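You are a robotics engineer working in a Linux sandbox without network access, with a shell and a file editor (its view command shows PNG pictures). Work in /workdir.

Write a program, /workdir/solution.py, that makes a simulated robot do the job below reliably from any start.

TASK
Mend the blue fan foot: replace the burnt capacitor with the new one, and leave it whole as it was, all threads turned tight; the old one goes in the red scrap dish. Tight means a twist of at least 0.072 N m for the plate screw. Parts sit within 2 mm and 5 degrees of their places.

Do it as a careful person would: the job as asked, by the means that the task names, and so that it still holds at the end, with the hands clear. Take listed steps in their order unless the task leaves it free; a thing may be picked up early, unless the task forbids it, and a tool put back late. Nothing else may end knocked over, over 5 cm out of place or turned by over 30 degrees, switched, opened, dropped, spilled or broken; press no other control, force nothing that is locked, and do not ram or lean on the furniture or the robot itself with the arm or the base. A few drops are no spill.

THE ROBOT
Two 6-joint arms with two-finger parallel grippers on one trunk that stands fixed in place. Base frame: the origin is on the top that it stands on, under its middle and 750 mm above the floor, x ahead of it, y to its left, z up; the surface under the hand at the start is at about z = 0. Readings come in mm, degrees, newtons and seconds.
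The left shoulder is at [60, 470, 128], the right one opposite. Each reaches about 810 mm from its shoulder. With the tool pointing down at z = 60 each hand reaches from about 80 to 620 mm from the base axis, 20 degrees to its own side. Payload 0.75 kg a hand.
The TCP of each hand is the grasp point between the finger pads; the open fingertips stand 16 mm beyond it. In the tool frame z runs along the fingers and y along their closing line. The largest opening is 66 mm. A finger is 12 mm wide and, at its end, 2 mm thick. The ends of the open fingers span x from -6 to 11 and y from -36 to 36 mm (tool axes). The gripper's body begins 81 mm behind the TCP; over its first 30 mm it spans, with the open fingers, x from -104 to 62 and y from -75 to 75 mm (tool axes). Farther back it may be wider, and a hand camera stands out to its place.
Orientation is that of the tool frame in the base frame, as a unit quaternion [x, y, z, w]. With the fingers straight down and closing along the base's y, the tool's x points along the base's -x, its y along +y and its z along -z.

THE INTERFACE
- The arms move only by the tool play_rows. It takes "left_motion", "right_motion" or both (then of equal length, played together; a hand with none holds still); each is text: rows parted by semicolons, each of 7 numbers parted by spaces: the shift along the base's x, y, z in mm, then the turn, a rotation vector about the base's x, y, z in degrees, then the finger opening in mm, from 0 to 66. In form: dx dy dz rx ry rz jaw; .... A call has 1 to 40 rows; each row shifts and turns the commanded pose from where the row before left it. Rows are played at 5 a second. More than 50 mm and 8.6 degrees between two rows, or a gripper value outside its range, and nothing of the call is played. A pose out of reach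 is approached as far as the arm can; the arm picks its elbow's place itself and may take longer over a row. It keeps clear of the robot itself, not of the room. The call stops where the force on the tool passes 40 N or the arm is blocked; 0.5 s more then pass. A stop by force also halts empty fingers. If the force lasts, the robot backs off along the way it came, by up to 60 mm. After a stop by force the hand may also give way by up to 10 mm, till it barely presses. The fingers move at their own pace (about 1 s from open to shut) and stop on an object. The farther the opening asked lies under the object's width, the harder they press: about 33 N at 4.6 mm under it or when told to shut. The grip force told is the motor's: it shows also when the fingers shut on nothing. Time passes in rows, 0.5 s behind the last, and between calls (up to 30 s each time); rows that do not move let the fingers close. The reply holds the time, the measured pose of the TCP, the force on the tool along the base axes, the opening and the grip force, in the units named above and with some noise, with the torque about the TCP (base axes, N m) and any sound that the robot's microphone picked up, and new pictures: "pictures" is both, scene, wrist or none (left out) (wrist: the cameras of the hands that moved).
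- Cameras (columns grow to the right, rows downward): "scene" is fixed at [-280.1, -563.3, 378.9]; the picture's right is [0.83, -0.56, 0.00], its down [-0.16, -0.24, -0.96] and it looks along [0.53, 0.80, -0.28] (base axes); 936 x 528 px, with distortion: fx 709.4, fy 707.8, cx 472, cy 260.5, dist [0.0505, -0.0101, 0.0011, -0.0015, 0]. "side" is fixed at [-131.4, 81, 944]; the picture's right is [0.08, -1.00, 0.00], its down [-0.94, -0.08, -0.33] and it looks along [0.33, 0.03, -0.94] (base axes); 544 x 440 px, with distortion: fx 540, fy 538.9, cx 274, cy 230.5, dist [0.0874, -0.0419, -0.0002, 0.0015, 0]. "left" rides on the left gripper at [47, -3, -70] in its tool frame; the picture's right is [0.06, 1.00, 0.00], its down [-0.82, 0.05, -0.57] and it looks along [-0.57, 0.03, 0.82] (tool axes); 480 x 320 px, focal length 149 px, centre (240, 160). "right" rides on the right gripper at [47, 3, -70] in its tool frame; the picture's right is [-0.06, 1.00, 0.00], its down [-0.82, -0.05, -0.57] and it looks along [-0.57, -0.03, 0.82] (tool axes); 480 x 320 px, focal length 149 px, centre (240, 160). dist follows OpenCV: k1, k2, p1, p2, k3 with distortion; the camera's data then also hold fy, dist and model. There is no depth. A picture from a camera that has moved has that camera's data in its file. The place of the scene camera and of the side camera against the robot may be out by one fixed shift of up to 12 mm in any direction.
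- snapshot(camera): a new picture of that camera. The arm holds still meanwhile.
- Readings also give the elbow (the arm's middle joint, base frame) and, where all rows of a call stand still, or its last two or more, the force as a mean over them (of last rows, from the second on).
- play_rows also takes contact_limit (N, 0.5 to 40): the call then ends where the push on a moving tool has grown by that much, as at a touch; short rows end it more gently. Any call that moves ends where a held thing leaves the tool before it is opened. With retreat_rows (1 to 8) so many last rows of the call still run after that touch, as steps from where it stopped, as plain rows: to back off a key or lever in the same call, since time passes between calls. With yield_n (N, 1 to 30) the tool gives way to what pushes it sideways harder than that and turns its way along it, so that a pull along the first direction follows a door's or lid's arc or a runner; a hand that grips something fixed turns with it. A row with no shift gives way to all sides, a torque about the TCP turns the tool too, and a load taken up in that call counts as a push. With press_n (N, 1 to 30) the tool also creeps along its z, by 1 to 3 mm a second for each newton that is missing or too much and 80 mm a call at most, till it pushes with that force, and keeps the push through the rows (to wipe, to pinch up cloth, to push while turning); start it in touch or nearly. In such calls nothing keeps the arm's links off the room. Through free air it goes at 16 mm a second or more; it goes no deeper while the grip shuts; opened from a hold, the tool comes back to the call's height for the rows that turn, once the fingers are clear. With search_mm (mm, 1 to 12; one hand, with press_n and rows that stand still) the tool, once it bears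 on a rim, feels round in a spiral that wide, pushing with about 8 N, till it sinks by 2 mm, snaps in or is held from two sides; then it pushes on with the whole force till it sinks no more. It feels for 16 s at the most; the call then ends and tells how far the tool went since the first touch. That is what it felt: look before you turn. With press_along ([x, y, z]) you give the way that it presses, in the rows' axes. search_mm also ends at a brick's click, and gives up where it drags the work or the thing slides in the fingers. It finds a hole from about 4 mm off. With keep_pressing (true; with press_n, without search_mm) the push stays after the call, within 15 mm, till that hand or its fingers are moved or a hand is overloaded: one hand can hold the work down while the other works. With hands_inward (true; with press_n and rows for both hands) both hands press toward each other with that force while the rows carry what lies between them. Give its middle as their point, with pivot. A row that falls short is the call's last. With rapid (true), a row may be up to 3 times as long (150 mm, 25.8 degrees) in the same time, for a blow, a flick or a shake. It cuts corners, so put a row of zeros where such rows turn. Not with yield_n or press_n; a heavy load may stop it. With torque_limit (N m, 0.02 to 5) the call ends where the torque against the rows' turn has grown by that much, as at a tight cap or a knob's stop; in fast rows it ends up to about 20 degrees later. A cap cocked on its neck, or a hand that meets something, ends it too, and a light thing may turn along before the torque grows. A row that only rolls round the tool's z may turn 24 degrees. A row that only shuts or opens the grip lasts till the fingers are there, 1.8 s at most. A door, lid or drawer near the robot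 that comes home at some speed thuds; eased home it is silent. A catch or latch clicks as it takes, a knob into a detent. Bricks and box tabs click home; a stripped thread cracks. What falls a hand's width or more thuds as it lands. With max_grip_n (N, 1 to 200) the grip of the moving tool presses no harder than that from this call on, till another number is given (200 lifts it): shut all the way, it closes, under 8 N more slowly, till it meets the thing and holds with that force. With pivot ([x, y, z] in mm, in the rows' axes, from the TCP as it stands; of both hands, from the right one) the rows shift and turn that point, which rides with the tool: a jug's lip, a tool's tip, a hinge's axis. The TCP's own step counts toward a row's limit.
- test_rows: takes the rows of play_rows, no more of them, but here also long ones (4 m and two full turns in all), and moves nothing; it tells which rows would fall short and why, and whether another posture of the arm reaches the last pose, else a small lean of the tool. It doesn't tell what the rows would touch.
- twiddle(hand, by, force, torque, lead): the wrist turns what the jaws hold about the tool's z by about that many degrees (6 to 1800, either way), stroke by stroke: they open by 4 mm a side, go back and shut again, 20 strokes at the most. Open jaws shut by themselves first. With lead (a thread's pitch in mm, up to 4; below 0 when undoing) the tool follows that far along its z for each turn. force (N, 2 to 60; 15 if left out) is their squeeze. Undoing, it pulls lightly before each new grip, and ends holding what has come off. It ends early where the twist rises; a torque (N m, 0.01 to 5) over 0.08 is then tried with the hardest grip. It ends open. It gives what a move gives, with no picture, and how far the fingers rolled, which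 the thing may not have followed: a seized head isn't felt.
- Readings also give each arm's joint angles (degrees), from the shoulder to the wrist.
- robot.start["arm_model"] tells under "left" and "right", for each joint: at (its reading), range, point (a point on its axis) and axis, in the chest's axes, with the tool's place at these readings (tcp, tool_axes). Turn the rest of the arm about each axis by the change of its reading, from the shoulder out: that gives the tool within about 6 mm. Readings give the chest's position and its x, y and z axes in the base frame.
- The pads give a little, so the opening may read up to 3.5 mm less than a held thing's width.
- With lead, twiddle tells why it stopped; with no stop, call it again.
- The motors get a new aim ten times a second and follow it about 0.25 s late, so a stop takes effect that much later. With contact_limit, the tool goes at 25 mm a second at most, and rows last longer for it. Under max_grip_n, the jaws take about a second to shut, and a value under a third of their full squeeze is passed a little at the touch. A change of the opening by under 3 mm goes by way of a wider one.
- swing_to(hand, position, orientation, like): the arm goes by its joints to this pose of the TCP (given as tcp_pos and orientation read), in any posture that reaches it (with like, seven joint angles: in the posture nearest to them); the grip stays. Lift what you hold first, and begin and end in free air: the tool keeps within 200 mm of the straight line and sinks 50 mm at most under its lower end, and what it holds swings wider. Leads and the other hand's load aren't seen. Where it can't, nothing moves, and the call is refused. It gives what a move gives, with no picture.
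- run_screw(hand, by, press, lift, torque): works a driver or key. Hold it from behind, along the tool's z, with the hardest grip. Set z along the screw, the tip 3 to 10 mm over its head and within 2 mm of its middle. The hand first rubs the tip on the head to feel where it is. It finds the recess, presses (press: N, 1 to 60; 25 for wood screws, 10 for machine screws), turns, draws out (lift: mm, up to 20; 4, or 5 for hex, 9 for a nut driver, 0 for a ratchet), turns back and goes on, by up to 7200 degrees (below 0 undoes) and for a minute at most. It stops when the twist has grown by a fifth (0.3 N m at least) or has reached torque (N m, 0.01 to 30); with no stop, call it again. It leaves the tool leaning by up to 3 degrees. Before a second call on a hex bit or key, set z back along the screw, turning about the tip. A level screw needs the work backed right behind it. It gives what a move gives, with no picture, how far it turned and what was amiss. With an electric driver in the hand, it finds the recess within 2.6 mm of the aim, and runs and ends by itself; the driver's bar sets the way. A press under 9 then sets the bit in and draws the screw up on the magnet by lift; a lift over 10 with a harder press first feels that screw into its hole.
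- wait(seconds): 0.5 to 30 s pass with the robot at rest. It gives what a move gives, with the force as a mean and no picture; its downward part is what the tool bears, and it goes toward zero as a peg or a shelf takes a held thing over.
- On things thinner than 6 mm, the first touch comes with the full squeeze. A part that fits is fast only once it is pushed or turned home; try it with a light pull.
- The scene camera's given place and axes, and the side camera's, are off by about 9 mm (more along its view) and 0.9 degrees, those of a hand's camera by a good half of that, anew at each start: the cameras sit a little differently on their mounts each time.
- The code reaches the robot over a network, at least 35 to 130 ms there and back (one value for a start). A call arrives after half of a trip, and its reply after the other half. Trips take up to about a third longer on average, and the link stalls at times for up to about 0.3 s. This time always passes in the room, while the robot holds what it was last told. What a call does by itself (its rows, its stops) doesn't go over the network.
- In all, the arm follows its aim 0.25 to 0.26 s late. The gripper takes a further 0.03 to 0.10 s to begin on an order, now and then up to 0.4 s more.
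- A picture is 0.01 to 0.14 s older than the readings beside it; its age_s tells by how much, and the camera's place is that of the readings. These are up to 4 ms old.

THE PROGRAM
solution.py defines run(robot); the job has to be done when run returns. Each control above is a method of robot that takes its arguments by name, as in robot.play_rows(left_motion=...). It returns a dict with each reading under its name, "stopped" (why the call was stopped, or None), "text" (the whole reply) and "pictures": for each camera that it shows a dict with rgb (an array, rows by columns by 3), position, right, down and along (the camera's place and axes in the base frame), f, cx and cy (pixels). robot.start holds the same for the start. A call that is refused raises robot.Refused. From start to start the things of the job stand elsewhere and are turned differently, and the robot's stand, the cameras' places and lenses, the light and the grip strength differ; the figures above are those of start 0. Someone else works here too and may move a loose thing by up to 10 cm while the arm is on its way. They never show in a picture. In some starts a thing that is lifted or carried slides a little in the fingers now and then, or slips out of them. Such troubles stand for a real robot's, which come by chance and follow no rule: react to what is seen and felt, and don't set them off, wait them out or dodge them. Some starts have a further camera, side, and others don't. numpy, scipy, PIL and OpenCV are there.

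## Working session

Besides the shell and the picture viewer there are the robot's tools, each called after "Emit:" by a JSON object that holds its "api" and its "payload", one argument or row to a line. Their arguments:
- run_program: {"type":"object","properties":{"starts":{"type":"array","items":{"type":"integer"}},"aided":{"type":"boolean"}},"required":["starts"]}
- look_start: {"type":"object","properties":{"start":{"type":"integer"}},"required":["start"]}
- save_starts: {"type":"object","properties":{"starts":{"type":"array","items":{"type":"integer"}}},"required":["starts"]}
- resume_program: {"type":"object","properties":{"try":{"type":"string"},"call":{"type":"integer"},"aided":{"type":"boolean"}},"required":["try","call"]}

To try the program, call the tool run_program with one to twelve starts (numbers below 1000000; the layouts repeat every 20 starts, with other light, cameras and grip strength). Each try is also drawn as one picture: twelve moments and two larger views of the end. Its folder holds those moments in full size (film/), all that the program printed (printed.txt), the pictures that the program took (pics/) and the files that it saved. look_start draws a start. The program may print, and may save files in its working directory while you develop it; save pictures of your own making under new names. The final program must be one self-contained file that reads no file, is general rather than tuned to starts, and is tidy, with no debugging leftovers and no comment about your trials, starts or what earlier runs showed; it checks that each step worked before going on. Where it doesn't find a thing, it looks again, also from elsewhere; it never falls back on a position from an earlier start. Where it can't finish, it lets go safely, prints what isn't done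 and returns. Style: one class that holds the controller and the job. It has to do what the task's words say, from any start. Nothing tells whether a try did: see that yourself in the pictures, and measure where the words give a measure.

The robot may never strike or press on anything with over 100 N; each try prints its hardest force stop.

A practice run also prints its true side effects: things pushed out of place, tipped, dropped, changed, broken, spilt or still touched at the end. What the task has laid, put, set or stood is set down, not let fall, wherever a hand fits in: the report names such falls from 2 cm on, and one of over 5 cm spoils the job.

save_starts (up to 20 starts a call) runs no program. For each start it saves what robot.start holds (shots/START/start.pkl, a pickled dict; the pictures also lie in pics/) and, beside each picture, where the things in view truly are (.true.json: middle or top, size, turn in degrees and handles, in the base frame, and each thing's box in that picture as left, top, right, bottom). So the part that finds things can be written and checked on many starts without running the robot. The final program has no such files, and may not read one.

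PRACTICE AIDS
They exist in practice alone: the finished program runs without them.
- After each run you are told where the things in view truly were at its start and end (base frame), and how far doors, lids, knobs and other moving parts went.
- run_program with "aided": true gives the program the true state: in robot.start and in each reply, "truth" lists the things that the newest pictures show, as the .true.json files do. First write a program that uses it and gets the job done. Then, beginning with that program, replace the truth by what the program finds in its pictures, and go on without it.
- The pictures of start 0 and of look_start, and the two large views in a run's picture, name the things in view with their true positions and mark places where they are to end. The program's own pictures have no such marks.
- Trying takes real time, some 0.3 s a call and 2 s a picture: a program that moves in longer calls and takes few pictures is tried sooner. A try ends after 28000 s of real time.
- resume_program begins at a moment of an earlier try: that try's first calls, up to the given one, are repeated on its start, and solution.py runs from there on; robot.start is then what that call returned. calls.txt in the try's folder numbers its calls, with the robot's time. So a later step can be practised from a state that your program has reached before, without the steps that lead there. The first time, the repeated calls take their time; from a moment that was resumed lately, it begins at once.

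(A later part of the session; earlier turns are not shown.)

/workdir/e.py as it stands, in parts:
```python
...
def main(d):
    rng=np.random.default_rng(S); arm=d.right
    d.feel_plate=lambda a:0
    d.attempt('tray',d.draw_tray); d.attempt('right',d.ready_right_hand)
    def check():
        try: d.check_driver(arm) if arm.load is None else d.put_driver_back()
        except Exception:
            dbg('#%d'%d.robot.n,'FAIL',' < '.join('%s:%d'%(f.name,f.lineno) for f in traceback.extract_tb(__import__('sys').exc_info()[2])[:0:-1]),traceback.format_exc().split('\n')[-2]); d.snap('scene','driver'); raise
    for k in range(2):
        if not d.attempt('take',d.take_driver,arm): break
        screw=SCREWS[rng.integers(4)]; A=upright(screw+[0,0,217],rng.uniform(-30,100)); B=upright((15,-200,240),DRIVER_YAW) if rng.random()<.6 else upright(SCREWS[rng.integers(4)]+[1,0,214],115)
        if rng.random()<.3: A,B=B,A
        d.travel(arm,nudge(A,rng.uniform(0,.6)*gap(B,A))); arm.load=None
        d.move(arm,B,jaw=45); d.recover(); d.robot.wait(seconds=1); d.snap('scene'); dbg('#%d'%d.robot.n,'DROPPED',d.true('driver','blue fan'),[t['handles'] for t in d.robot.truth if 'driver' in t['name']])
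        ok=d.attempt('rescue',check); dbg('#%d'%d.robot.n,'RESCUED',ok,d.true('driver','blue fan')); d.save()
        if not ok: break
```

```bash
cd /workdir && sed -i 's/    d.feel_plate=lambda a:0/    Dev.feel_plate=lambda s,a:0/' e_drop.py && cp e_drop.py e.py && ./mk.sh e.py && python3 chk.py clean.py; cat src/00_head.py src/10_arm.py
```

```text
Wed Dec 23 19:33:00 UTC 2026
no attr set() | once []
long []
"""Replace the capacitor in the blue fan foot.

All places are in the work frame: its origin lies on the table under the middle
of the foot, its axes run along the foot's sides. Each hand learns how its joint
readings map to that frame from what its own camera sees of the foot's rim.
Lengths are in mm, angles in degrees.
"""
from itertools import permutations, product
from types import SimpleNamespace

import cv2
import numpy as np
from scipy import ndimage
from scipy.spatial.transform import Rotation

# The parts.
MAT_Z, BORDER_Z, CLEAT_Z, RIM_Z, PLATE_Z = 8.0, 13.0, 24.0, 52.0, 51.0
CARRY_Z, OVERHEAD_Z, PARK_Z, FRONT_X = 82.0, 255.0, 270.0, 175.0
SCREWS = np.array([[55.0, 55, 0], [-55, 55, 0], [55, -55, 0], [-55, -55, 0]])
BOSS_Z, DISH_Z, HEAD_HEIGHT, HEAD_WIDTH, RIB_WIDTH = 48.0, 12.0, 3.1, 7.9, 14.0
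STROKE, TWIST, WORK_Y = 190.0, 0.19, -48.0
CAPACITOR, DISH, TRAY = (37.0, 15.0, 25.0), (92.0, 72.0), (240.0, 500.0)
DRIVER_TIP_Z, HOLDER_Z, HANDLE_Z, CAP_Z, CAP_TO_COLLAR = 10.0, 83.0, 148.0, 203.0, 83.0
DRIVER_YAW, HANDLE_CREEP = 50.0, 15.0  # The hand's turn at the holder, and how far tightening twists the handle in it.

# The hand: straight edges and the outline of one finger, with y counted from its pad.
TIP, PAD_X = 15.0, 3.3
FINGER_EDGES = np.array([
    [[17.76, 23.03, -33.42], [7.92, 0.76, 16.3]], [[11.61, 0.1, 14.7], [2.06, -0.07, 14.99]],
    [[-0.95, -0.28, 17.22], [-26.01, 6.75, -52.09]], [[3.65, 6.1, -20.23], [9.66, 6.07, -43.11]],
    [[10.13, 6.37, -44.49], [19.15, 7.59, -54.1]], [[18.65, 7.69, -56.49], [7.48, 7.55, -56.57]]])
FINGER_OUTLINE = np.array([[9, 0, 16], [0, 0, 16], [-31, 7, -66], [-31, 7, -85],
                           [-31, 300, -85], [18, 300, -33], [18, 23, -33]], float)
JOINT_FRICTION = np.array([0.35, 0.55, 0.38, 0.05, 0.08, 0.2])
JOINT_STIFFNESS = 7000.0  # N mm for each degree, at the shoulder and the elbow.
PECKS = np.array([[0, 0, 0], [0, 0, 0], [1.5, 0, 0], [-1.5, 0, 0], [0, 1.5, 0], [0, -1.5, 0]])
STILL = np.zeros(6)
FIRST_DOUBT = np.array([4, 0.4, 0.4, 3, 3, 4, 60, 60, 2.0])
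POSE_SCATTER = np.array([0.3, 0.3, 0.3, 0.1, 0.1, 0.1])
NARROWING = (10, 6, 4, 2.5, 1.5)  # How many pixels away edges are sought, round by round.


def require(condition, trouble):
    if not condition:
        raise RuntimeError(trouble)


def frame(position=(0, 0, 0), turn=(0, 0, 0)):
    """A 4 x 4 pose from a position and a rotation vector."""
    pose = np.eye(4)
    pose[:3, :3] = cv2.Rodrigues(np.radians(np.array(turn, float)))[0]
    pose[:3, 3] = position
    return pose


def upright(position, yaw):
    """The tool pointing down, with its camera looking toward yaw."""
    return frame(position, (0, 0, yaw)) @ frame(turn=(0, 180, 0))


def raised(pose, height):
    return frame((0, 0, height)) @ pose


def nudge(pose, step):
    """The pose shifted and turned by six numbers given in the outer axes."""
    moved = frame(turn=step[3:6]) @ pose
    moved[:3, 3] = pose[:3, 3] + step[:3]
    return moved


def gap(goal, pose):
    """The step that nudges pose to goal."""
    turn = Rotation.from_matrix(goal[:3, :3] @ pose[:3, :3].T).as_rotvec(degrees=True)
    return np.r_[goal[:3, 3] - pose[:3, 3], turn]


def place(pose, points):
    return np.asarray(points, float) @ pose[:3, :3].T + pose[:3, 3]


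def wrap(angle, period=360.0):
    return (angle + period / 2) % period - period / 2


def eased(rows, length):
    """The shares of a way that are done after each row; a fast move gets a soft start and end."""
    count = int(rows) + 1
    shares = np.arange(1.0, count + 1)
    return (np.r_[0.3, shares[:-1], count - 0.4, count - 0.12, count] if length / count > 3 else shares) / count


def stroke(back, *stops):
    """Rows of (roll, opening): the open fingers roll back, shut, and return by way of these stops."""
    rows, rolls = [], (0, back, *stops, 0)
    for first, last in zip(rolls, rolls[1:]):
        between = np.linspace(first, last, int(abs(last - first) / 24) + 2)
        rows += [(roll, 0 if first else 18) for roll in (*between, last)]
    return rows


def square_distance(points, half, radius):
    """How far points lie outside a level square with round corners."""
    local = abs(np.asarray(points)[..., :2]) - (half - radius)
    return np.linalg.norm(np.maximum(local, 0), axis=-1) + np.minimum(local.max(-1), 0) - radius


def filled(low, high, spacing=12.0):
    """A grid of points that fills a box."""
    axes = [np.linspace(a, b, int((b - a) / spacing) + 2) for a, b in zip(low, high)]
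    return np.stack(np.meshgrid(*axes), -1).reshape(-1, 3)


def rounded_square(half, radius, z, step=3.0):
    """Points on a level square with round corners, and their outward normals."""
    flat = half - radius
    side = np.linspace(-flat, flat, int(2 * flat / step))
    arc = np.linspace(0, np.pi / 2, int(radius * np.pi / 2 / step) + 2)[1:-1]
    normals = np.vstack([np.tile([1.0, 0, 0], (len(side), 1)), np.c_[np.cos(arc), np.sin(arc), 0 * arc]])
    points = radius * normals + [flat, 0, z]
    points[:, 1] += np.r_[side, np.full(len(arc), flat)]
    turns = [frame(turn=(0, 0, a)) for a in (0, 90, 180, 270)]
    return np.vstack([place(t, points) for t in turns]), np.vstack([place(t, normals) for t in turns])


def circle(radius, centre, count=24):
    angles = np.arange(count) * 2 * np.pi / count
    return centre + radius * np.c_[np.cos(angles), np.sin(angles), 0 * angles]


def box(size, centre=(0, 0, 0)):
    return centre + (np.mgrid[:2, :2, :2].reshape(3, -1).T - 0.5) * size


def lying_plate(spot):
    """How the plate comes to lie with its middle at a spot: on the foot, leaning on it or beside it."""
    out = square_distance(spot, 80, 30)
    if not -5 < out < 70:
        return frame((*spot[:2], RIM_Z + 3 if out < 0 else BORDER_Z + 5))
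    away, slope = spot - np.clip(spot, -50, 50), (RIM_Z - BORDER_Z) / (80 + out)
    turn = np.degrees(slope) * np.cross([0, 0, 1], away) / np.linalg.norm(away)
    return frame((*spot[:2], RIM_Z + 3 - slope * out), turn)


def robust_step(residuals, x, prior):
    """One Gauss-Newton step with Cauchy weights; prior is the information that holds x at zero."""
    r = residuals(x)
    jac = np.array([(residuals(x + 1e-3 * e) - r) / 1e-3 for e in np.eye(len(x))]).T
    dx = np.zeros(len(x))
    for _ in range(8):
        weighted = jac.T / (1 + (r + jac @ dx) ** 2)
        information = weighted @ jac + prior
        dx = -np.linalg.solve(information, weighted @ r + prior @ x)
    return x + dx, r + jac @ dx, information


def project(view, camera, points):
    local = (np.asarray(points, float) - camera[:3, 3]) @ camera[:3, :3]
    return view.centre + view.f * local[..., :2] / np.maximum(local[..., 2:], 1e-3)


def back_project(view, camera, pixels, z):
    flat = (np.asarray(pixels, float) - view.centre) / view.f
    rays = np.concatenate([flat, np.ones(flat.shape[:-1] + (1,))], -1) @ camera[:3, :3].T
    return camera[:3, 3] + rays * (z - camera[2, 3]) / np.minimum(rays[..., 2:], -1e-3)


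def sample(image, pixels):
    if image.ndim == 3:
        return np.stack([sample(channel, pixels) for channel in cv2.split(image)], -1)
    return ndimage.map_coordinates(image, [pixels[..., 1], pixels[..., 0]], order=1, mode="nearest")


def edge_pixels(view, camera, points, tangents):
    """Where points of an edge fall in the picture, and the edge's unit normals there."""
    pixels = project(view, camera, points)
    along = project(view, camera, points + 0.1 * tangents) - pixels
    along /= np.linalg.norm(along, axis=1, keepdims=True) + 1e-12
    return pixels, np.c_[along[:, 1], -along[:, 0]]


def find_edges(image, pixels, normals, reach):
    """The steepest rise, or change of colour, within reach along each normal: its place and its slope."""
    steps = np.arange(-reach - 1, reach + 1.01, 0.25)
    line = pixels[:, None] + steps[:, None] * normals[:, None]
    aside = np.c_[-normals[:, 1], normals[:, 0]][:, None]
    profile = sum(sample(image, line + k * aside) for k in (-1, 0, 1)) / 3
    slope = 4 * ndimage.gaussian_filter1d(profile, 2.5, axis=1, order=1, mode="nearest")
    if image.ndim == 3:
        slope = np.sqrt(slope.mean(2) ** 2 + 6 * slope.var(2))
    row = np.arange(len(pixels))
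    at = np.argmax((slope * np.exp(-0.5 * (steps / reach) ** 2))[:, 4:-4], axis=1) + 4
    for _ in range(3):
        at = at + (slope[row, at + 1] > slope[row, at]) - 1 * (slope[row, at - 1] > slope[row, at])
    before, peak, after = slope[row, at - 1], slope[row, at], slope[row, at + 1]
    offset = steps[at] + 0.125 * np.clip((before - after) / np.minimum(before - 2 * peak + after, -1e-9), -2, 2)
    return pixels + offset[:, None] * normals, np.where(abs(offset) < reach, peak, 0)


def grid(half, cell):
    """A level square of points round the origin."""
    steps = np.arange(-round(half / cell), round(half / cell) + 1) * cell
    return np.stack(np.meshgrid(steps, steps, 0.0, indexing="ij"), -1)[:, :, 0]


def top_view(view, image, places):
    """What the image shows at a grid of places."""
    return cv2.remap(image, np.float32(project(view, view.camera, places)), None, cv2.INTER_LINEAR)


def cover(view, points):
    """The pixels that a convex body hides."""
    mask, points = np.zeros_like(view.light), points[(points - view.camera[:3, 3]) @ view.camera[:3, 2] > 20]
    if len(points):
        cv2.fillConvexPoly(mask, cv2.convexHull(np.int32(project(view, view.camera, points))), 1)
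    return mask


def find_ring(view, near, reach, bore, radius):
    """The best place within reach for a bright level ring round a dark hole, and how well it matches."""
    half = int(2 * radius + 7)
    out = np.hypot(*np.mgrid[-half:half + 1, -half:half + 1] * 0.5)
    hole, ring, outside = out < bore - 0.4, (out > bore + 0.7) & (out < radius - 0.5), abs(out - radius - 2.2) < 1
    kernel = np.float32(ring / ring.sum() - 0.6 * hole / hole.sum() - 0.4 * outside / outside.sum())
    places = grid(reach + half / 2, 0.5) + near
    match = cv2.matchTemplate(top_view(view, view.light, places), kernel, cv2.TM_CCOEFF_NORMED)
    _, score, _, (j, i) = cv2.minMaxLoc(match)
    return places[i + half, j + half], score


def patches(view, mask, z):
    """The mask's patches, taken to lie at height z: for each its pose, with x the long way, and its two sizes."""
    found = []
    for contour in cv2.findContours(np.uint8(mask * view.free), cv2.RETR_EXTERNAL, cv2.CHAIN_APPROX_NONE)[0]:
        if len(contour) > 12 and sample(cv2.erode(view.free, None), contour).min() > 0:
            outline = back_project(view, view.camera, contour, z)[..., :2]
            centre, sizes, yaw = cv2.minAreaRect(np.float32(outline))
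            found.append((frame((*centre, z), (0, 0, yaw + 90 * (sizes[1] > sizes[0]))), max(sizes), min(sizes)))
    return found


def triangulate(eyes, spots):
    """The point nearest to the lines of sight from these eyes through these spots."""
    rays = [(spot - eye) / np.linalg.norm(spot - eye) for eye, spot in zip(eyes, spots)]
    across = [np.eye(3) - np.outer(ray, ray) for ray in rays]
    return np.linalg.solve(sum(across), sum(each @ eye for each, eye in zip(across, eyes)))


def silhouette(view, pose, parts):
    """Points and tangents along the outlines of a body's convex parts, in the body's frame."""
    points, tangents = [], []
    for part in parts:
        pixels = np.clip(project(view, view.camera, place(pose, part)), -2000, 2000)
        hull = cv2.convexHull(pixels.astype(np.float32), returnPoints=False)[:, 0]
        for i, j in zip(hull, np.roll(hull, -1)):
            count = min(int(np.linalg.norm(pixels[j] - pixels[i]) / 2.5) + 1, 30)
            points.append(part[i] + (np.arange(count)[:, None] + 0.5) / count * (part[j] - part[i]))
            tangents += [(part[j] - part[i]) / np.linalg.norm(part[j] - part[i])] * count
    return np.vstack(points), np.array(tangents)


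def outline_edges(view, pose, parts, reach):
    """Points of a body's outline, each with the edge found near it in the picture and a weight."""
    points, tangents = silhouette(view, pose, parts)
    pixels, normals = edge_pixels(view, view.camera, place(pose, points), tangents @ pose[:3, :3].T)
    found, slope = find_edges(view.colour, pixels, normals, reach)
    weight, visible = (slope > 2) * np.clip(slope / 10, 0.3, 1) * 4 / reach, sample(view.free, pixels) > 0.99
    return points[visible], found[visible], normals[visible], weight[visible]


def fit_body(views, pose, parts, spread, reaches):
    """Fit a body's pose to its outlines; gives the pose and the share of the visible outline that agrees."""
    def misses(step):
        moved = pose @ frame(step[:3], step[3:])
        return np.concatenate([((project(view, view.camera, place(moved, points)) - found) * normals).sum(1)
                               for view, (points, found, normals, _) in zip(views, edges)])
    x = np.zeros(6)
    for reach in reaches:
        edges = [outline_edges(view, pose @ frame(x[:3], x[3:]), parts, reach) for view in views]
        weight = np.concatenate([edge[3] for edge in edges])
        x = robust_step(lambda step: misses(step) * weight, x, np.diag(np.array(spread, float) ** -2))[0]
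    return pose @ frame(x[:3], x[3:]), np.sum((abs(misses(x)) < 0.9) & (weight > 0)) / max(len(weight), 12)


# Rounds of strokes on a screw, and how far over the plate the fingertips keep in each.
# An undone screw catches in its thread again if it is lifted; a last stroke in and out, kept low, frees it.
UNDO = [*((2 * stroke(STROKE), rise) for rise in (-0.4, 0.2, 0.6, 0.6, 0.6, 0.4)),
        (stroke(STROKE), -0.4), (stroke(35, 135), -3.0)]
RUN_IN = [(2 * stroke(-STROKE), rise) for rise in (1.1, 1.1, 1.1, 0.8, 0.2, -0.4)]
# The plate as convex parts, counted from the middle of its top: the slab, the rib and the screw heads.
SCREW_HEAD = np.vstack([circle(4, (0, 0, 0.6)), circle(4, (0, 0, 2.8)), circle(3.4, (0, 0, 3.7))])
PLATE = [np.vstack([rounded_square(74.3, 24.3, z, 8)[0] for z in (0, -3)]), box((14, 61, 10), (0, 0, 5)),
         *(SCREW_HEAD + screw for screw in SCREWS)]
BLOCK, SOCKET = [box(CAPACITOR), box(CAPACITOR)[1::2]], frame((0, 0, 31.5), (0, 0, 90))
FOOT = np.vstack([rounded_square(80, 30, z, 10)[0] for z in (MAT_Z, RIM_Z)])
SEAT, RIB_GRIP = frame((0, 0, PLATE_Z)), upright((0, 0, 18), -90) @ frame((-PAD_X, 0, 0))
# The room that the hand takes up: rail, camera, bracket and wrist; and one finger.
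HAND = np.vstack([filled((-42, -75, -108), (16, 75, -81)), filled((16, -16, -95), (62, 16, -65)),
                  filled((-104, -24, -152), (-20, 24, -98)), filled((-30, -32, -235), (30, 32, -108), 25)])
FINGER = np.vstack([np.linspace(*ends, 10) for ends in (
    ((8, 2, 15), (18, 24, -33)), ((-2, 2, 15), (-31, 7, -66)), ((-2, 2, 15), (-20, 38, -66)))])


class FanFootRepair:
    """The controller of both arms, and the job."""

    def __init__(self, robot):
        self.robot = robot
        self.reply = robot.start
        self.right = self.make_arm("right", -1)
< truncated lines 314-321 >
... self.plate_level = None  # The height at which the fingertips meet the seated plate.
        self.tray_shift = 0.0
        self.slip = None  # The two ends of the way on which a load was lost.
        self.sounds = ""

    # ------------------------------------------------------------------ the arms

    def make_arm(self, name, side):
        model = self.robot.start["arm_model"][name]
        chest = np.array(self.robot.start["chest position"], float)
        axes = np.array(model["axis"], float)
        real = np.linalg.norm(axes, axis=1) > 0.5
        tool, mount = frame(chest + model["tcp"]), frame((47.2, -2.8 * side, -70.9))
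        tool[:3, :3] = Rotation.from_matrix(np.array(model["tool_axes"]).T).as_matrix()
        mount[:3, :3] = Rotation.from_euler("ZXZ", [-90 - 3.45 * side, 35.1, 180], degrees=True).as_matrix()
        arm = SimpleNamespace(
            name=name, side=side, real=real, tool=tool, mount=mount,
            axes=axes[real] / np.linalg.norm(axes[real], axis=1, keepdims=True),
            points=np.array(model["point"])[real] + chest, rest=np.array(model["at"])[real],
            limits=np.array(model["range"])[real], jaw=66.0,
            # The pose of the load in the tool's frame, and the tool's pose where it took the load.
            load=None, origin=None,
            # The height of the seated plate's top, as this hand's fingertips feel it.
            level=PLATE_Z,
            # What to add to the six joint readings, and then to the position, to reach the work frame.
            offsets=np.zeros(9), doubt=np.diag(FIRST_DOUBT ** 2),
            # How far each joint's command must lie from its angle to bear the arm's weight.
            lead=np.array([0, -0.9, -0.5, 0, 0, 0]), slack=np.zeros(6))
        self.read(arm)
        arm.command = self.forward(arm, arm.joints)[0]
        return arm

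    @staticmethod
    def forward(arm, joints):
        """The tool's pose at these joint angles, and how it changes with each of them."""
        pose, axes, points = np.eye(4), [], []
        for axis, point, angle in zip(arm.axes, arm.points, joints - arm.rest):
            axes.append(pose[:3, :3] @ axis)
            points.append(place(pose, point))
            link = frame(turn=axis * angle)
            link[:3, 3] = point - link[:3, :3] @ point
            pose = pose @ link
        pose = pose @ arm.tool
        return pose, np.c_[np.radians(np.cross(axes, pose[:3, 3] - points)), axes].T

    def inverse(self, arm, goal, joints):
        """The joint angles for a pose, found from nearby ones; None if it is out of reach."""
        for _ in range(30):
            pose, jac = self.forward(arm, joints)
            miss = gap(goal, pose)
            if np.abs(miss).max() < 0.004:
                joints = wrap(joints)
                within = (joints > arm.limits[:, 0] + 1) & (joints < arm.limits[:, 1] - 1)
                return joints if within.all() else None
            step = np.linalg.solve(jac.T @ jac + 1e-4 * np.eye(6), jac.T @ miss)
            joints = joints + step * min(1.0, 15 / np.abs(step).max())
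        return None

    def read(self, arm):
        """Take over the last reply; the tool's pose refines the rounded joint readings."""
        joints = np.array(self.reply[arm.name + "_joint angles"], float)[arm.real]
        told = frame(self.reply[arm.name + "_tcp_pos"])
        told[:3, :3] = Rotation.from_quat(self.reply[arm.name + "_orientation"]).as_matrix()
        pose, jac = self.forward(arm, joints)
        arm.joints = joints + np.linalg.solve(jac.T @ jac + 2 * np.eye(6), jac.T @ gap(told, pose))
        arm.opening = self.reply[arm.name + "_opening"]
        arm.force = np.array(self.reply[arm.name + "_force"], float)
        arm.moment = np.array(self.reply[arm.name + "_moment"], float)

    def pose(self, arm, joints=None):
        """Where the tool is in the work frame, now or at these joint readings."""
        joints = arm.joints if joints is None else joints
        return frame(arm.offsets[6:]) @ self.forward(arm, joints + arm.offsets[:6])[0]

    def held(self, arm):
        """The pose of the hand's load, or of the empty hand."""
        return self.pose(arm) if arm.load is None else self.pose(arm) @ arm.load

    def joints_for(self, arm, goal, near=None):
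        """The joint readings at which the tool has this pose in the work frame, or None."""
        if near is None:
            near = min((np.array([70.0, 20, 80, 0, 80, roll]) for roll in (-135, -45, 45, 135)),
                       key=lambda joints: np.linalg.norm(gap(goal, self.pose(arm, joints))[3:]))
        joints = self.inverse(arm, frame(-arm.offsets[6:]) @ goal, near + arm.offsets[:6])
        return None if joints is None else joints - arm.offsets[:6]

    def take(self, reply):
        """Take over a reply; gives the reason why its call was stopped, if it was."""
        self.reply = reply
        self.sounds += str(reply.get("heard") or "")
        self.read(self.left)
        self.read(self.right)
        return reply["stopped"] or ""

    def swing(self, arm, joints):
        """Go to these joint angles. Unlike rows, this leaves the command known."""
        arm.command, like = self.forward(arm, joints + arm.lead)[0], np.zeros(len(arm.real))
        like[arm.real] = joints
        self.take(self.robot.swing_to(
            hand=arm.name, position=arm.command[:3, 3].tolist(), like=like.tolist(),
            orientation=Rotation.from_matrix(arm.command[:3, :3]).as_quat().tolist()))

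    def play(self, arm, rows, **options):
        """Play rows of (step, opening) and keep track of the command; False if a lost pinch ends them."""
        arm.slack = np.zeros(6)
        for first in range(0, len(rows), 40):
            batch, before = rows[first:first + 40], self.held(arm)
            text = "; ".join(" ".join(f"{v:.4f}" for v in (*step, jaw)) for step, jaw in batch)
            for step, arm.jaw in batch:
                arm.command = nudge(arm.command, step)
            stop = self.take(self.robot.play_rows(**{arm.name + "_motion": text}, **options))
            if stop:
                arm.command = self.forward(arm, arm.joints + arm.lead)[0]
            if arm.load is not None and (arm.opening < 6 or "left the tool" in stop):
                self.slip, arm.load = np.array([before[:3, 3], self.held(arm)[:3, 3]]), None
                raise RuntimeError(f"the load slipped out of the {arm.name} hand")
            if stop:
                require("left the tool" in stop, stop)
                return False
        return True

    def shift(self, arm, way):
        """Shift the command as it stands, so that the arm goes on bearing its load and doesn't dip."""
        shares = np.diff(eased(np.linalg.norm(way) / 8, 99), prepend=0)
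        self.play(arm, [(share * np.r_[way, 0, 0, 0], arm.jaw) for share in shares])

    def rows_through(self, arm, commands, jaw):
        """Rows that lead the command through these sets of joint angles."""
        rows, last = [], arm.command
        for joints in commands:
            pose = self.forward(arm, joints)[0]
            step = gap(pose, last)
            parts = int(max(np.linalg.norm(step[:3]) / 48, np.linalg.norm(step[3:]) / 8.4)) + 1
            rows += [(step / parts, jaw)] * parts
            last = pose
        return rows

    def follow(self, arm, path, jaw, learn=True):
        """Go through joint readings. Each command leads by the joint's friction, and drops that lead at the end."""
        signs, commands = np.zeros(6), []
        for last, joints in zip([arm.joints, *path], path):
            signs = np.where(abs(joints - last) > 0.04 / len(path), np.sign(joints - last), signs)
            commands.append(joints + arm.lead + signs * JOINT_FRICTION)
        commands += [commands[-1], path[-1] + arm.lead]
        jaw = arm.jaw if jaw is None else jaw
        require(any(self.play(arm, self.rows_through(arm, commands, jaw)) for _ in range(2)), "a move was cut short")
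        if learn:
            arm.lead[:3] += 0.5 * np.clip(path[-1] - arm.joints, -0.6, 0.6)[:3]

    def move(self, arm, goal, speed=30.0, jaw=None, learn=True):
        """Go straight to a pose; speed is in mm a row."""
        start, path = self.pose(arm), [arm.joints]
        way = gap(goal, start)
        for share in eased(max(np.linalg.norm(way[:3]) / speed, np.linalg.norm(way[3:]) / 7), np.abs(way).max()):
            path.append(self.joints_for(arm, nudge(start, share * way), path[-1]))
            require(path[-1] is not None, f"a pose is out of the {arm.name} arm's reach")
        self.follow(arm, path[1:], jaw, learn)

    def carry(self, arm, goal, speed=25.0, learn=True):
        """Move the load straight to a pose."""
        self.move(arm, goal @ np.linalg.inv(arm.load), speed, learn=learn)

    def overhead(self, arm, joints, height):
        """These joint readings with the hand lifted to a height; it is drawn in and righted as far as that needs."""
        unrolled = joints * [1, 1, 1, 1, 1, 0]
        pose = self.pose(arm, unrolled)
        inward = (arm.points[1] + arm.offsets[6:] - pose[:3, 3]) * [0.3, 0.3, 0]
        relief = np.r_[inward, np.degrees(np.cross(pose[:3, 2], [0, 0, -1]))]
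        for share in np.linspace(0, 1, 11) if height > pose[2, 3] + 5 else ():
            found = self.joints_for(arm, nudge(raised(pose, height - pose[2, 3]), share * relief), unrolled)
            if found is not None and found[2] > 20:
                return np.r_[found[:5], joints[5]]
        return joints

    def travel(self, arm, goal, jaw=None, heights=(0, 130, 190, OVERHEAD_Z)):
        """Go to a pose by the joints, at the lowest of these heights at which the way is clear."""
        end, jaw = self.joints_for(arm, goal), arm.jaw if jaw is None else jaw
        require(end is not None, f"a pose is out of the {arm.name} arm's reach")
        for height in heights:
            path = [arm.joints]
            for stop in (self.overhead(arm, arm.joints, height), self.overhead(arm, end, height), end):
                last = path[-1]
                way = np.linalg.norm(gap(self.pose(arm, stop), self.pose(arm, last))[:3])
                if way > 0.01 or len(path) == 1 and stop is end:
                    rows = max(way / 35, np.abs(stop - last).max() / 7)
                    path += [last + share * (stop - last) for share in eased(rows, 99)]
            room = [self.clearance(arm, joints, max(jaw, arm.opening)) for joints in path]
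            if min(room) > min(12, room[0] - 2, room[-1] - 2):
                break
        self.follow(arm, path[1:], jaw)

    def clearance(self, arm, joints, jaw):
        """How far the hand and forearm are from the foot, the screwdriver, the shoulder and the leaflet's side."""
        tool = self.pose(arm, joints)
        fingers = FINGER + [0, jaw / 2, 0]
        points = place(tool, np.vstack([HAND, fingers, fingers * [1, -1, 1]]))
        x, y, z = points.T
        out = square_distance(points, 80, 30)
        room = [np.maximum(abs(out + 2.5) - 2.5, z - RIM_Z), 0.8 * (FRONT_X + 0.7 * z - x),
                np.max([abs(out - 8) - 8, np.minimum(abs(x), abs(y)) - 31, z - CLEAT_Z], axis=0),
                np.maximum(abs(abs(x) - TRAY[0] / 2 + 2) - 4, z - BORDER_Z),
                np.maximum(np.hypot(*(points - arm.points[1] - arm.offsets[6:])[:, :2].T) - 115, z - 200)]
        if self.holder is not None:
            upper = self.pose(arm, np.r_[joints[:3], arm.rest[3:] - arm.offsets[3:6]]) @ np.linalg.inv(arm.tool)
            for body, radius in ((points, 20), (np.linspace(*place(upper, arm.points[[2, 4]]), 20), 55)):
                aside = np.hypot(*(body - self.holder)[:, :2].T)
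                room.append(np.hypot(aside, np.maximum(body[:, 2] + 5 - self.holder_top, 0)) - radius)
        return min(part.min() for part in room)

    def creep(self, arm, point, stride, rests=1):
        """One short step of the load or the empty hand toward a point, allowing for the joints that stick."""
        wanted = np.clip((point - self.held(arm)[:3, 3]) * [0.7, 0.7, 1], [-2, -2, -stride], [2, 2, stride])
        jac, before, slack = self.forward(arm, arm.joints)[1], arm.joints, arm.slack
        rates, step = np.linalg.inv(jac)[:, :3], np.zeros(3)
        for _ in range(60):
            pull = slack + rates @ step
            step += 0.3 * (wanted - jac[:3] @ (pull - np.clip(pull, -JOINT_FRICTION, JOINT_FRICTION)) - 0.06 * step)
        self.play(arm, [(np.r_[step, 0, 0, 0], arm.jaw)] + [(STILL, arm.jaw)] * rests)
        moved = arm.joints - before
        slack = np.where(abs(moved) > 0.08, np.sign(moved), slack + rates @ step - moved)
        arm.slack = np.clip(slack, -JOINT_FRICTION, JOINT_FRICTION)

    def steer(self, arm, point, stride=2.5):
        """Creep straight up or down to a point; False if something is in the way."""
        way = point[2] - self.held(arm)[2, 3]
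        for _ in range(int(abs(way) / stride) + 4):
            self.creep(arm, point, stride)
            if (point[2] - self.held(arm)[2, 3]) * np.sign(way) < 0.6:
                return True
            if arm.force[2] * np.sign(way) < -12:
                break
        return False

    def swirl(self, arm, point, radius):
        """Swing the load from the wrist in a shrinking spiral that ends over a point."""
        spiral = np.tile(circle(radius, 0, 8), (5, 1)) * np.linspace(1, 0, 40)[:, None] + point - self.held(arm)[:3, 3]
        commands = np.tile(self.inverse(arm, arm.command, arm.joints), (len(spiral), 1))
        commands[:, 3:5] += np.linalg.solve(self.forward(arm, arm.joints)[1][:2, 3:5], spiral[:, :2].T).T
        self.play(arm, self.rows_through(arm, commands, arm.jaw))

    def stiffness(self, arm):
        """How many newtons the tool presses for each mm that its command lies too low."""
        return 3.4e5 / np.sum((arm.command[:2, 3] - arm.points[1, :2]) ** 2)

    def touch_down(self, arm, point, press=4.0):
        """Creep down toward a point till the tool bears on something; gives the push, or 0 if there was none."""
        self.set_jaw(arm, arm.jaw)
        forces = [arm.force[2]]
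        while len(forces) < 30 and self.held(arm)[2, 3] > point[2] + 0.6:
            self.creep(arm, point, np.clip(3 / self.stiffness(arm), 0.6, 2), rests=2)
            push = arm.force[2] - np.median(forces[:3])
            if push > press:
                return push
            forces.append(arm.force[2])
        return 0.0

    def press(self, arm, force):
        """Lean the shoulder and the elbow so that the tool presses straight down with that much more force."""
        lean = -np.degrees(self.forward(arm, arm.joints)[1][2]) * [0, 1, 1, 0, 0, 0] * force / JOINT_STIFFNESS
        command = self.inverse(arm, arm.command, arm.joints)
        self.play(arm, self.rows_through(arm, [command + share * lean for share in (0.4, 0.8, 1, 1, 1)], arm.jaw))

    def set_jaw(self, arm, jaw):
        self.play(arm, [(STILL, jaw)] * 2)
```

```bash
cd /workdir && cat src/30_setup.py src/70_driver.py src/80_job.py
```

```text
    # ------------------------------------------------------------------ getting ready

    def park(self, arm):
        """Draw the hand up and back to its own side."""
        shoulder = arm.points[1] + arm.offsets[6:]
        goal = upright((shoulder[0] + 130, shoulder[1] - 130 * arm.side, PARK_Z), -60 * arm.side)
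        self.travel(arm, goal, heights=[PARK_Z])

    def use(self, arm):
        """Make room for this arm."""
        other = self.left if arm is self.right else self.right
        if other.command[1, 3] * other.side < 270 or other.command[2, 3] < 240:
            self.park(other)
        return arm

    def calibrate(self, arm, spot):
        """Learn how the camera sits on the hand, and where the foot is; spot is a first guess in the base frame."""
        yaw = -90 * arm.side
        for aside in (0, 60, -40, 120):
            arm.offsets, arm.doubt = np.zeros(9), np.diag(FIRST_DOUBT ** 2)
            x, y = spot[0], spot[1] + aside * arm.side
            self.move(arm, upright((x, y + 60 * arm.side, PARK_Z), yaw), 40, jaw=30)
            views = [self.picture(arm)]
            self.move(arm, upright((x, y, 200 if aside < 100 else PARK_Z), yaw), 40, jaw=66)
            arm.mount, agreed = self.fit_mount(arm, views + [self.picture(arm)])
            view = self.picture(arm)
            camera = self.find_foot(view)
            step, _, found = self.fit_rim(view, camera, np.diag(np.array([10, 10, 10, 3, 3, 3]) ** -2.0))
            if agreed > 0.5 and found > 0.6:
                break
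        else:
            raise RuntimeError(f"the {arm.name} camera doesn't find the fan foot")
        tool = nudge(camera, step) @ np.linalg.inv(arm.mount)
        arm.offsets[6:8] = gap(tool, self.pose(arm))[:2]
        for _ in range(3):
            slopes = np.c_[self.forward(arm, arm.joints + arm.offsets[:6])[1], np.eye(6)[:, :3]]
            expected = slopes @ arm.doubt @ slopes.T + np.diag([2, 2, 2, 0.5, 0.5, 0.5]) ** 2
            arm.offsets += arm.doubt @ slopes.T @ np.linalg.solve(expected, gap(tool, self.pose(arm)))
        for (x, y, z), turn in (((0, 20, 140), 0), ((0, 20, 130), 80), ((40, 40, 125), 0)):
            self.move(arm, upright((x, y * arm.side, z), yaw + turn * arm.side))
            self.look(arm)
        self.inspect(arm)

    def inspect(self, arm):
        """Look at the foot from above till its place is certain; gives the last view."""
        for x, y, z in ((0, 20, 120), (0, 15, 110), (20, 30, 140), (-20, 10, 150), (0, 20, 120)):
            self.travel(arm, upright((x, y * arm.side, z), -90 * arm.side), 66 if arm.load is None else 0)
            view = self.look(arm)
            if view.agreed > 0.6 and np.linalg.norm(view.surprise[:3]) < 2.5:
                return view
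            self.unsettle(3, 1)
        raise RuntimeError("the fan foot isn't seen in its place")

    def slide_tray(self, distance):
        """Shift the tray along its length by the rib of the screwed-on plate."""
        arm = self.use(self.left)
        self.unsettle()
        self.inspect(arm)
        require(self.grasp(arm, SEAT @ RIB_GRIP, 34, RIB_WIDTH), "the plate's rib can't be gripped")
        start, lead = self.pose(arm), np.sign(distance) * np.array([3.0, 8, 0])
        for share in np.linspace(0, 1, int(abs(distance) / 15) + 3)[1:]:
            goal = frame((0, share * distance, 0)) @ start
            self.move(arm, frame(lead) @ goal, 8, learn=False)
            lead = np.clip(lead + 0.7 * gap(goal, self.pose(arm))[:3], [-10, -16, -2], [10, 16, 2])
            if arm.opening < 6:
                break
        moved = gap(self.pose(arm), start)[:2]
        for each in (self.left, self.right):
            each.offsets[6:8] -= moved
        self.tray_shift += moved[1]
        self.move(arm, self.pose(arm), learn=False)
        self.set_jaw(arm, 34)
        self.move(arm, raised(self.pose(arm), 25))
        self.unsettle(4, 2)
        self.inspect(arm)
        require(abs(moved[1] - distance) < 15, "the tray didn't go the whole way")

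    def grasp(self, arm, grip, jaw, width, within=2.0):
        """Come down on a thing of this width and shut the fingers on it; False if they don't get it."""
        self.travel(arm, raised(grip, 35), jaw)
        self.move(arm, raised(grip, 14), 15)
        if not self.steer(arm, grip[:3, 3]):
            self.press(arm, min(4 - arm.force[2], 0))
        if self.pose(arm)[2, 3] < grip[2, 3] + 2.6:
            self.set_jaw(arm, 0)
            if abs(arm.opening + 0.5 - width) < within:
                return True
        self.set_jaw(arm, jaw)
        self.move(arm, raised(grip, 35))
        return False

    def hold(self, arm, grip):
        """Note that the hand has taken a load; grip is the tool's pose in the load's frame."""
        arm.load = np.linalg.inv(grip)
        arm.origin, self.slip = self.pose(arm), None

    def see_load(self, arm, parts, give):
        """Find anew how the load sits between the fingers; give is how far it may have sunk or tipped."""
        view, pads = self.picture(arm), self.pose(arm) @ frame((PAD_X, 0, TIP - 4))
        inside = np.linalg.inv(pads) @ self.held(arm)
        parts, spread = [place(inside, part) for part in parts], (3, 0.02, give, 0.02, 0.8 * give, 0.02)
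        fits = [fit_body([view], pads @ frame((x, 0, z)), parts, spread, (3, 2, 1.5))
                for x, z in product((0, -3, 3), (0, -give, give))]
        found, agreed = fit_body([view], max(fits, key=lambda fit: fit[1])[0], parts, spread, (1.5, 1.5))
        dbg('#%d' % self.robot.n, 'load %.2f' % agreed, gap(np.linalg.inv(pads) @ found, np.eye(4)))
        if agreed > 0.56:
            arm.load = np.linalg.inv(self.pose(arm)) @ found @ inside

    def release(self, arm, push, jaw):
        """Take the push off a thing that has been set down, let go of it and rise."""
        self.press(arm, -push)
        arm.load = None
        self.set_jaw(arm, jaw)
        self.move(arm, raised(self.pose(arm), 30), 10, learn=False)

    def lower(self, arm, goal):
        """Bring the load down at a pose till it bears on something; gives the push."""
        self.carry(arm, raised(goal, 20), 15)
        self.steer(arm, raised(goal, 5)[:3, 3], 3)
        return self.touch_down(arm, raised(goal, -12)[:3, 3], 3)
    # ------------------------------------------------------------------ the screwdriver

    def see_cap(self, arm, near, within):
        """The middle of the screwdriver's red cap, if it shows near this place."""
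        view = self.picture(arm)
        for pose, length, width in patches(view, view.red > 0.06, CAP_Z):
            if 25 < width <= length < 45 and np.linalg.norm(pose[:2, 3] - near[:2]) < within:
                return pose[:3, 3]
        return None

    def find_driver(self, arm):
        """Find the screwdriver that stands on the right half of the tray, and end above it; False if it isn't there."""
        for x, y in ((0, -170), (40, -220), (-40, -140)):
            self.travel(arm, upright((x, y, PARK_Z), 90), 66)
            cap = self.see_cap(arm, (0, -220), 125)
            if cap is not None:
                self.move(arm, upright((*cap[:2], OVERHEAD_Z), DRIVER_YAW))
                cap = self.see_cap(arm, cap, 8)
            if cap is not None:
                self.holder, self.holder_top = np.r_[cap[:2], HOLDER_Z], CAP_Z
                return True
        return False

    def see_handle(self, arm, position):
        """Look from a place for the lying handle; gives the camera's place, the red cap and the red collar, or None."""
        self.travel(arm, upright(position, 90), 66)
        view = self.picture(arm)
        reds = [(pose[:3, 3], size) for pose, size, _ in patches(view, view.red > 0.06, 20) if 15 < size < 65]
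        dbg('#%d' % self.robot.n, 'reds', reds, self.true('driver', 'blue fan'))
        for (cap, large), (collar, small) in permutations(reds, 2):
            if large > small and 55 < np.linalg.norm(cap - collar) < 130:
                return view.camera[:3, 3], cap, collar
        return None

    def find_handle(self, arm):
        """Search the table for the fallen screwdriver; gives the middles of its cap and its collar."""
        for y in (-250, -390, -110, 10):
            seen = self.see_handle(arm, (20, y, OVERHEAD_Z))
            sides = seen and [self.see_handle(arm, (seen[1] + seen[2]) / 2 + [x, 20, 180]) for x in (-60, 40)]
            if seen and all(sides):
                eyes, caps, collars = zip(*sides)
                cap, collar = triangulate(eyes, caps), triangulate(eyes, collars)
                dbg(cap, collar, np.linalg.norm(collar - cap))
                if abs(np.linalg.norm(collar - cap) - CAP_TO_COLLAR) < 8:
                    return cap, collar
        raise RuntimeError("the fallen screwdriver isn't found")

    def raise_driver(self, arm):
        """Pick the fallen screwdriver up, and turn it upright in the fingers with its shaft against the foot's wall."""
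        def room(tool):
            joints = self.joints_for(arm, tool)
            return -np.inf if joints is None else min(self.clearance(arm, joints, 52), 12)
        cap, collar = self.find_handle(arm)
        self.holder_top, way = HOLDER_Z, (collar - cap) / np.linalg.norm(collar - cap)
        middle, pads = upright(cap + 37 * way, np.degrees(np.arctan2(way[1], way[0]))), frame((-PAD_X, 0, -4))
        grip = max((middle @ frame(turn=(0, lean, 0)) @ frame(turn=(0, 0, turn)) @ pads
                    for lean, turn in product(range(-30, 31, 10), (0, 180))),
                   key=lambda tool: room(tool) - 20 * tool[2, 2])
        dbg(grip, room(grip), self.joints_for(arm, grip))
        require(room(grip) > 0 and self.grasp(arm, grip, 52, 31, 5), "the fallen screwdriver can't be gripped")
        arm.load, arm.origin = frame((PAD_X, 0, 164)), None
        self.move(arm, raised(grip, 150), 15)
        wall = upright((-81, -42, 186), 180 * (way @ grip[:3, 0] > 0))
        leaning = nudge(wall, [0, 0, 0, 0, min(np.degrees(np.arccos(way @ grip[:3, 2])) - 15, 90), 0])
        self.travel(arm, raised(wall, 70), heights=[OVERHEAD_Z])
        for tool in (frame((-90, 0, 70)) @ leaning, frame((-90, 0, 0)) @ leaning, leaning, wall, raised(wall, 70)):
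            self.move(arm, tool @ pads, 12, learn=False)
            self.show(arm, self.true("driver"))  # dbg(

    def check_driver(self, arm):
        """See that the screwdriver stands in its holder; if it has fallen, stand it there again."""
        if not self.find_driver(arm):
            require(self.holder is not None, "the screwdriver isn't found")
            self.raise_driver(arm)
            self.return_driver(arm)
            require(self.find_driver(arm), "the screwdriver doesn't stand in its holder")

    def take_driver(self, arm):
        self.check_driver(arm)
        grip = upright((*self.holder[:2], HANDLE_Z), DRIVER_YAW)
        self.move(arm, raised(grip, 10), 20)
        self.steer(arm, grip[:3, 3], 3)
        self.set_jaw(arm, 0)
        require(20 < arm.opening < 38, "the screwdriver's handle was missed")
        arm.load, arm.origin = frame((0, 0, self.pose(arm)[2, 3] - DRIVER_TIP_Z)), None
        self.move(arm, raised(self.pose(arm), 98), 8)
        self.measure_tip(arm)

    def measure_tip(self, arm):
        """Find the driver's black tip in the hand, against the pale mat."""
        length = arm.load[2, 3]
        self.move(arm, upright((15, -200, 102 + length), DRIVER_YAW))
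        view = self.picture(arm)
        around = np.mgrid[-8:8:0.1, -20:16:0.1].reshape(2, -1).T + project(view, arm.mount, (0, 0, length))
        bar = ndimage.gaussian_filter(np.log(view.light + 10), (0.9, 1.3), order=(2, 0))
        bar[ndimage.maximum_filter(view.red, 7) > 0.06] = 0
        pixel = around[np.argmax(ndimage.map_coordinates(bar, around.T[::-1]))]
        ray = arm.mount[:3, :3] @ np.r_[(pixel - view.centre) / view.f, 1]
        arm.load = frame(arm.mount[:3, 3] + ray * (length - 6 - arm.mount[2, 3]) / ray[2] + [0, 0, 6])
        self.handle_width = arm.opening
        dbg('#%d' % self.robot.n, 'tip', arm.load[:3, 3], arm.opening)
        return view

    def return_driver(self, arm):
        """Stand the screwdriver in its holder again, with the hand leaning so that the shaft is upright."""
        for aside in PECKS:
            seen, score = find_ring(self.measure_tip(arm), self.holder, 14, 4, 10)
            self.holder, tip = seen if score > 0.3 else self.holder, arm.load[:3, 3]
            dbg(self.holder, score, arm.load[:3,3])
            arm.load, mouth = frame(tip, np.degrees(np.cross([0, 0, 1], tip / tip[2]))), self.holder + aside
            above = upright(mouth + [0, 0, 14], DRIVER_YAW - HANDLE_CREEP)
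            self.carry(arm, above)
            self.steer(arm, mouth + [0, 0, 3])
            if not self.touch_down(arm, mouth - [0, 0, 12], 6):
                self.steer(arm, np.r_[mouth[:2], DRIVER_TIP_Z + 4], 4)
            dbg('#%d' % self.robot.n, 'in', self.held(arm)[:3, 3], arm.force, self.true('driver'))
            if self.held(arm)[2, 3] < DRIVER_TIP_Z + 15:
                break
            self.carry(arm, above, 8, learn=False)
        else:
            raise RuntimeError("the screwdriver doesn't go into its holder")
        if arm.force[2] < 8:
            self.touch_down(arm, np.r_[mouth[:2], DRIVER_TIP_Z - 6])
        arm.load = None
        self.set_jaw(arm, 66)
        self.move(arm, raised(self.pose(arm), OVERHEAD_Z - HANDLE_Z), 20)

    def wring(self, arm):
        """Turn the driver on in short steps; True once the screw bears the twist over many readings."""
        for step in self.roll_steps(arm, arm.load, range(5, 181, 5)):
            twists = []
            while not twists or np.mean(twists) > TWIST - 0.007 * (6 - len(twists)):
                if len(twists) == 6:
                    return True
                self.play(arm, [(STILL if twists else step, 0)])
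                twists.append(-arm.moment @ arm.command[:3, 2])
        return False

    def tighten(self, screw):
        """Set the driver into a screw and turn till the twist is well over what is asked."""
        arm = self.use(self.right)
        if arm.load is None:
            self.take_driver(arm)
        for again, aside in enumerate(PECKS):
            if again or abs(arm.opening - self.handle_width) > 0.45:
                self.measure_tip(arm)
            head = upright(screw + aside + [0, 0, PLATE_Z + HEAD_HEIGHT], 115)
            self.travel(arm, raised(head, 22) @ np.linalg.inv(arm.load))
            self.unsettle(0.6, 0.3)
            self.look(arm)
            self.carry(arm, raised(head, 14))
            self.steer(arm, raised(head, 3)[:3, 3])
            push = self.touch_down(arm, raised(head, -8)[:3, 3], 3)
            self.press(arm, 8)
            j = arm.joints[5]; p0 = self.held(arm)[:3, 3] - screw  # dbg(
            tight = self.wring(arm) and np.linalg.norm(self.held(arm)[:2, 3] - screw[:2]) < 4.5
            dbg('#%d' % self.robot.n, 'tighten', screw[:2], p0, self.held(arm)[:3, 3] - screw, tight, '%.0f' % (arm.joints[5] - j))
            arm.load[2, 3] += self.held(arm)[2, 3] - PLATE_Z  # The handle may have slid in the fingers.
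            self.play(arm, [(step, 0) for step in self.roll_steps(arm, arm.load, [-6])])
            self.press(arm, -8 - push)
            self.move(arm, raised(self.pose(arm), 28), learn=False)
            self.swing(arm, arm.joints)
            if tight:
                return
        self.return_driver(arm)
        raise RuntimeError("a screw doesn't get tight")

    # ------------------------------------------------------------------ the job

    def draw_tray(self):
        """Find the foot, and slide its tray to where both hands reach all screws."""
        self.recover()
        self.calibrate(self.use(self.left), (175, 35))
        self.slide_tray(WORK_Y + self.left.offsets[7])
        self.plate_level = self.feel_plate(self.left)

    def ready_right_hand(self):
        self.calibrate(self.use(self.right), -self.left.offsets[6:8] - [0, 15])
        self.check_driver(self.right)

    def empty_hand(self, arm):
        """Put what the hand still holds back where it was taken."""
        if arm.load is not None and arm.origin is None:
            self.return_driver(arm)
        elif arm.load is not None:
            self.travel(arm, raised(arm.origin, 60))
            self.release(arm, self.lower(arm, arm.origin @ arm.load), arm.opening + 10)

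    def put_driver_back(self):
        self.empty_hand(self.right)
        self.check_driver(self.right)

    def return_tray(self):
        if abs(self.tray_shift) > 10:
            require(self.plate is None and self.left.load is None, "the plate isn't on the foot")
            self.slide_tray(-self.tray_shift)

    def recover(self):
        """Get both hands into free air, with their commands known."""
        for arm in (self.left, self.right):
            if arm.load is None:
                self.set_jaw(arm, min(arm.opening + 12, 66))
            if self.held(arm)[2, 3] < 95:
                self.shift(arm, (0, 0, 100 - self.held(arm)[2, 3]))
            self.swing(arm, arm.joints)

    def attempt(self, words, action, *arguments):
        """Do one step of the job, several times if need be; False if it doesn't work."""
        for again in range(5):
            try:
                if again:
                    self.recover()
                action(*arguments)
                return True
            except (RuntimeError, self.robot.Refused) as trouble:
                print(f"Trouble with {words}: {trouble}.")
        return False

    def steps(self):
        return [("finding the fan foot", self.draw_tray),
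                ("finding the screwdriver", self.ready_right_hand),
                *(("undoing the screws", self.spin_screw, screw, UNDO) for screw in SCREWS[::-1]),
                ("taking the plate off", self.take_plate_off),
                ("putting the burnt capacitor in the dish", self.scrap_old_capacitor),
                ("fitting the new capacitor", self.fit_new_capacitor),
                ("putting the plate back", self.put_plate_back),
                *(("running the screws in", self.spin_screw, screw, RUN_IN) for screw in SCREWS),
                *(("tightening the screws", self.tighten, screw) for screw in SCREWS[[2, 1, 0, 3]]),
                ("putting the screwdriver back", self.put_driver_back)]

    def last_steps(self):
        return [*(("putting down what a hand holds", self.empty_hand, arm) for arm in (self.left, self.right)),
                ("sliding the tray back", self.return_tray),
                *(("drawing the hands back", self.park, arm) for arm in (self.left, self.right))]

    def run(self):
        undone = self.steps()
        while undone and self.attempt(*undone[0]):
            undone.pop(0)
        undone += [step for step in self.last_steps() if not self.attempt(*step)]
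        if undone:
            print("Not done:", ", ".join(dict.fromkeys(step[0] for step in undone)))
        else:
            print("The fan foot is mended.")
```

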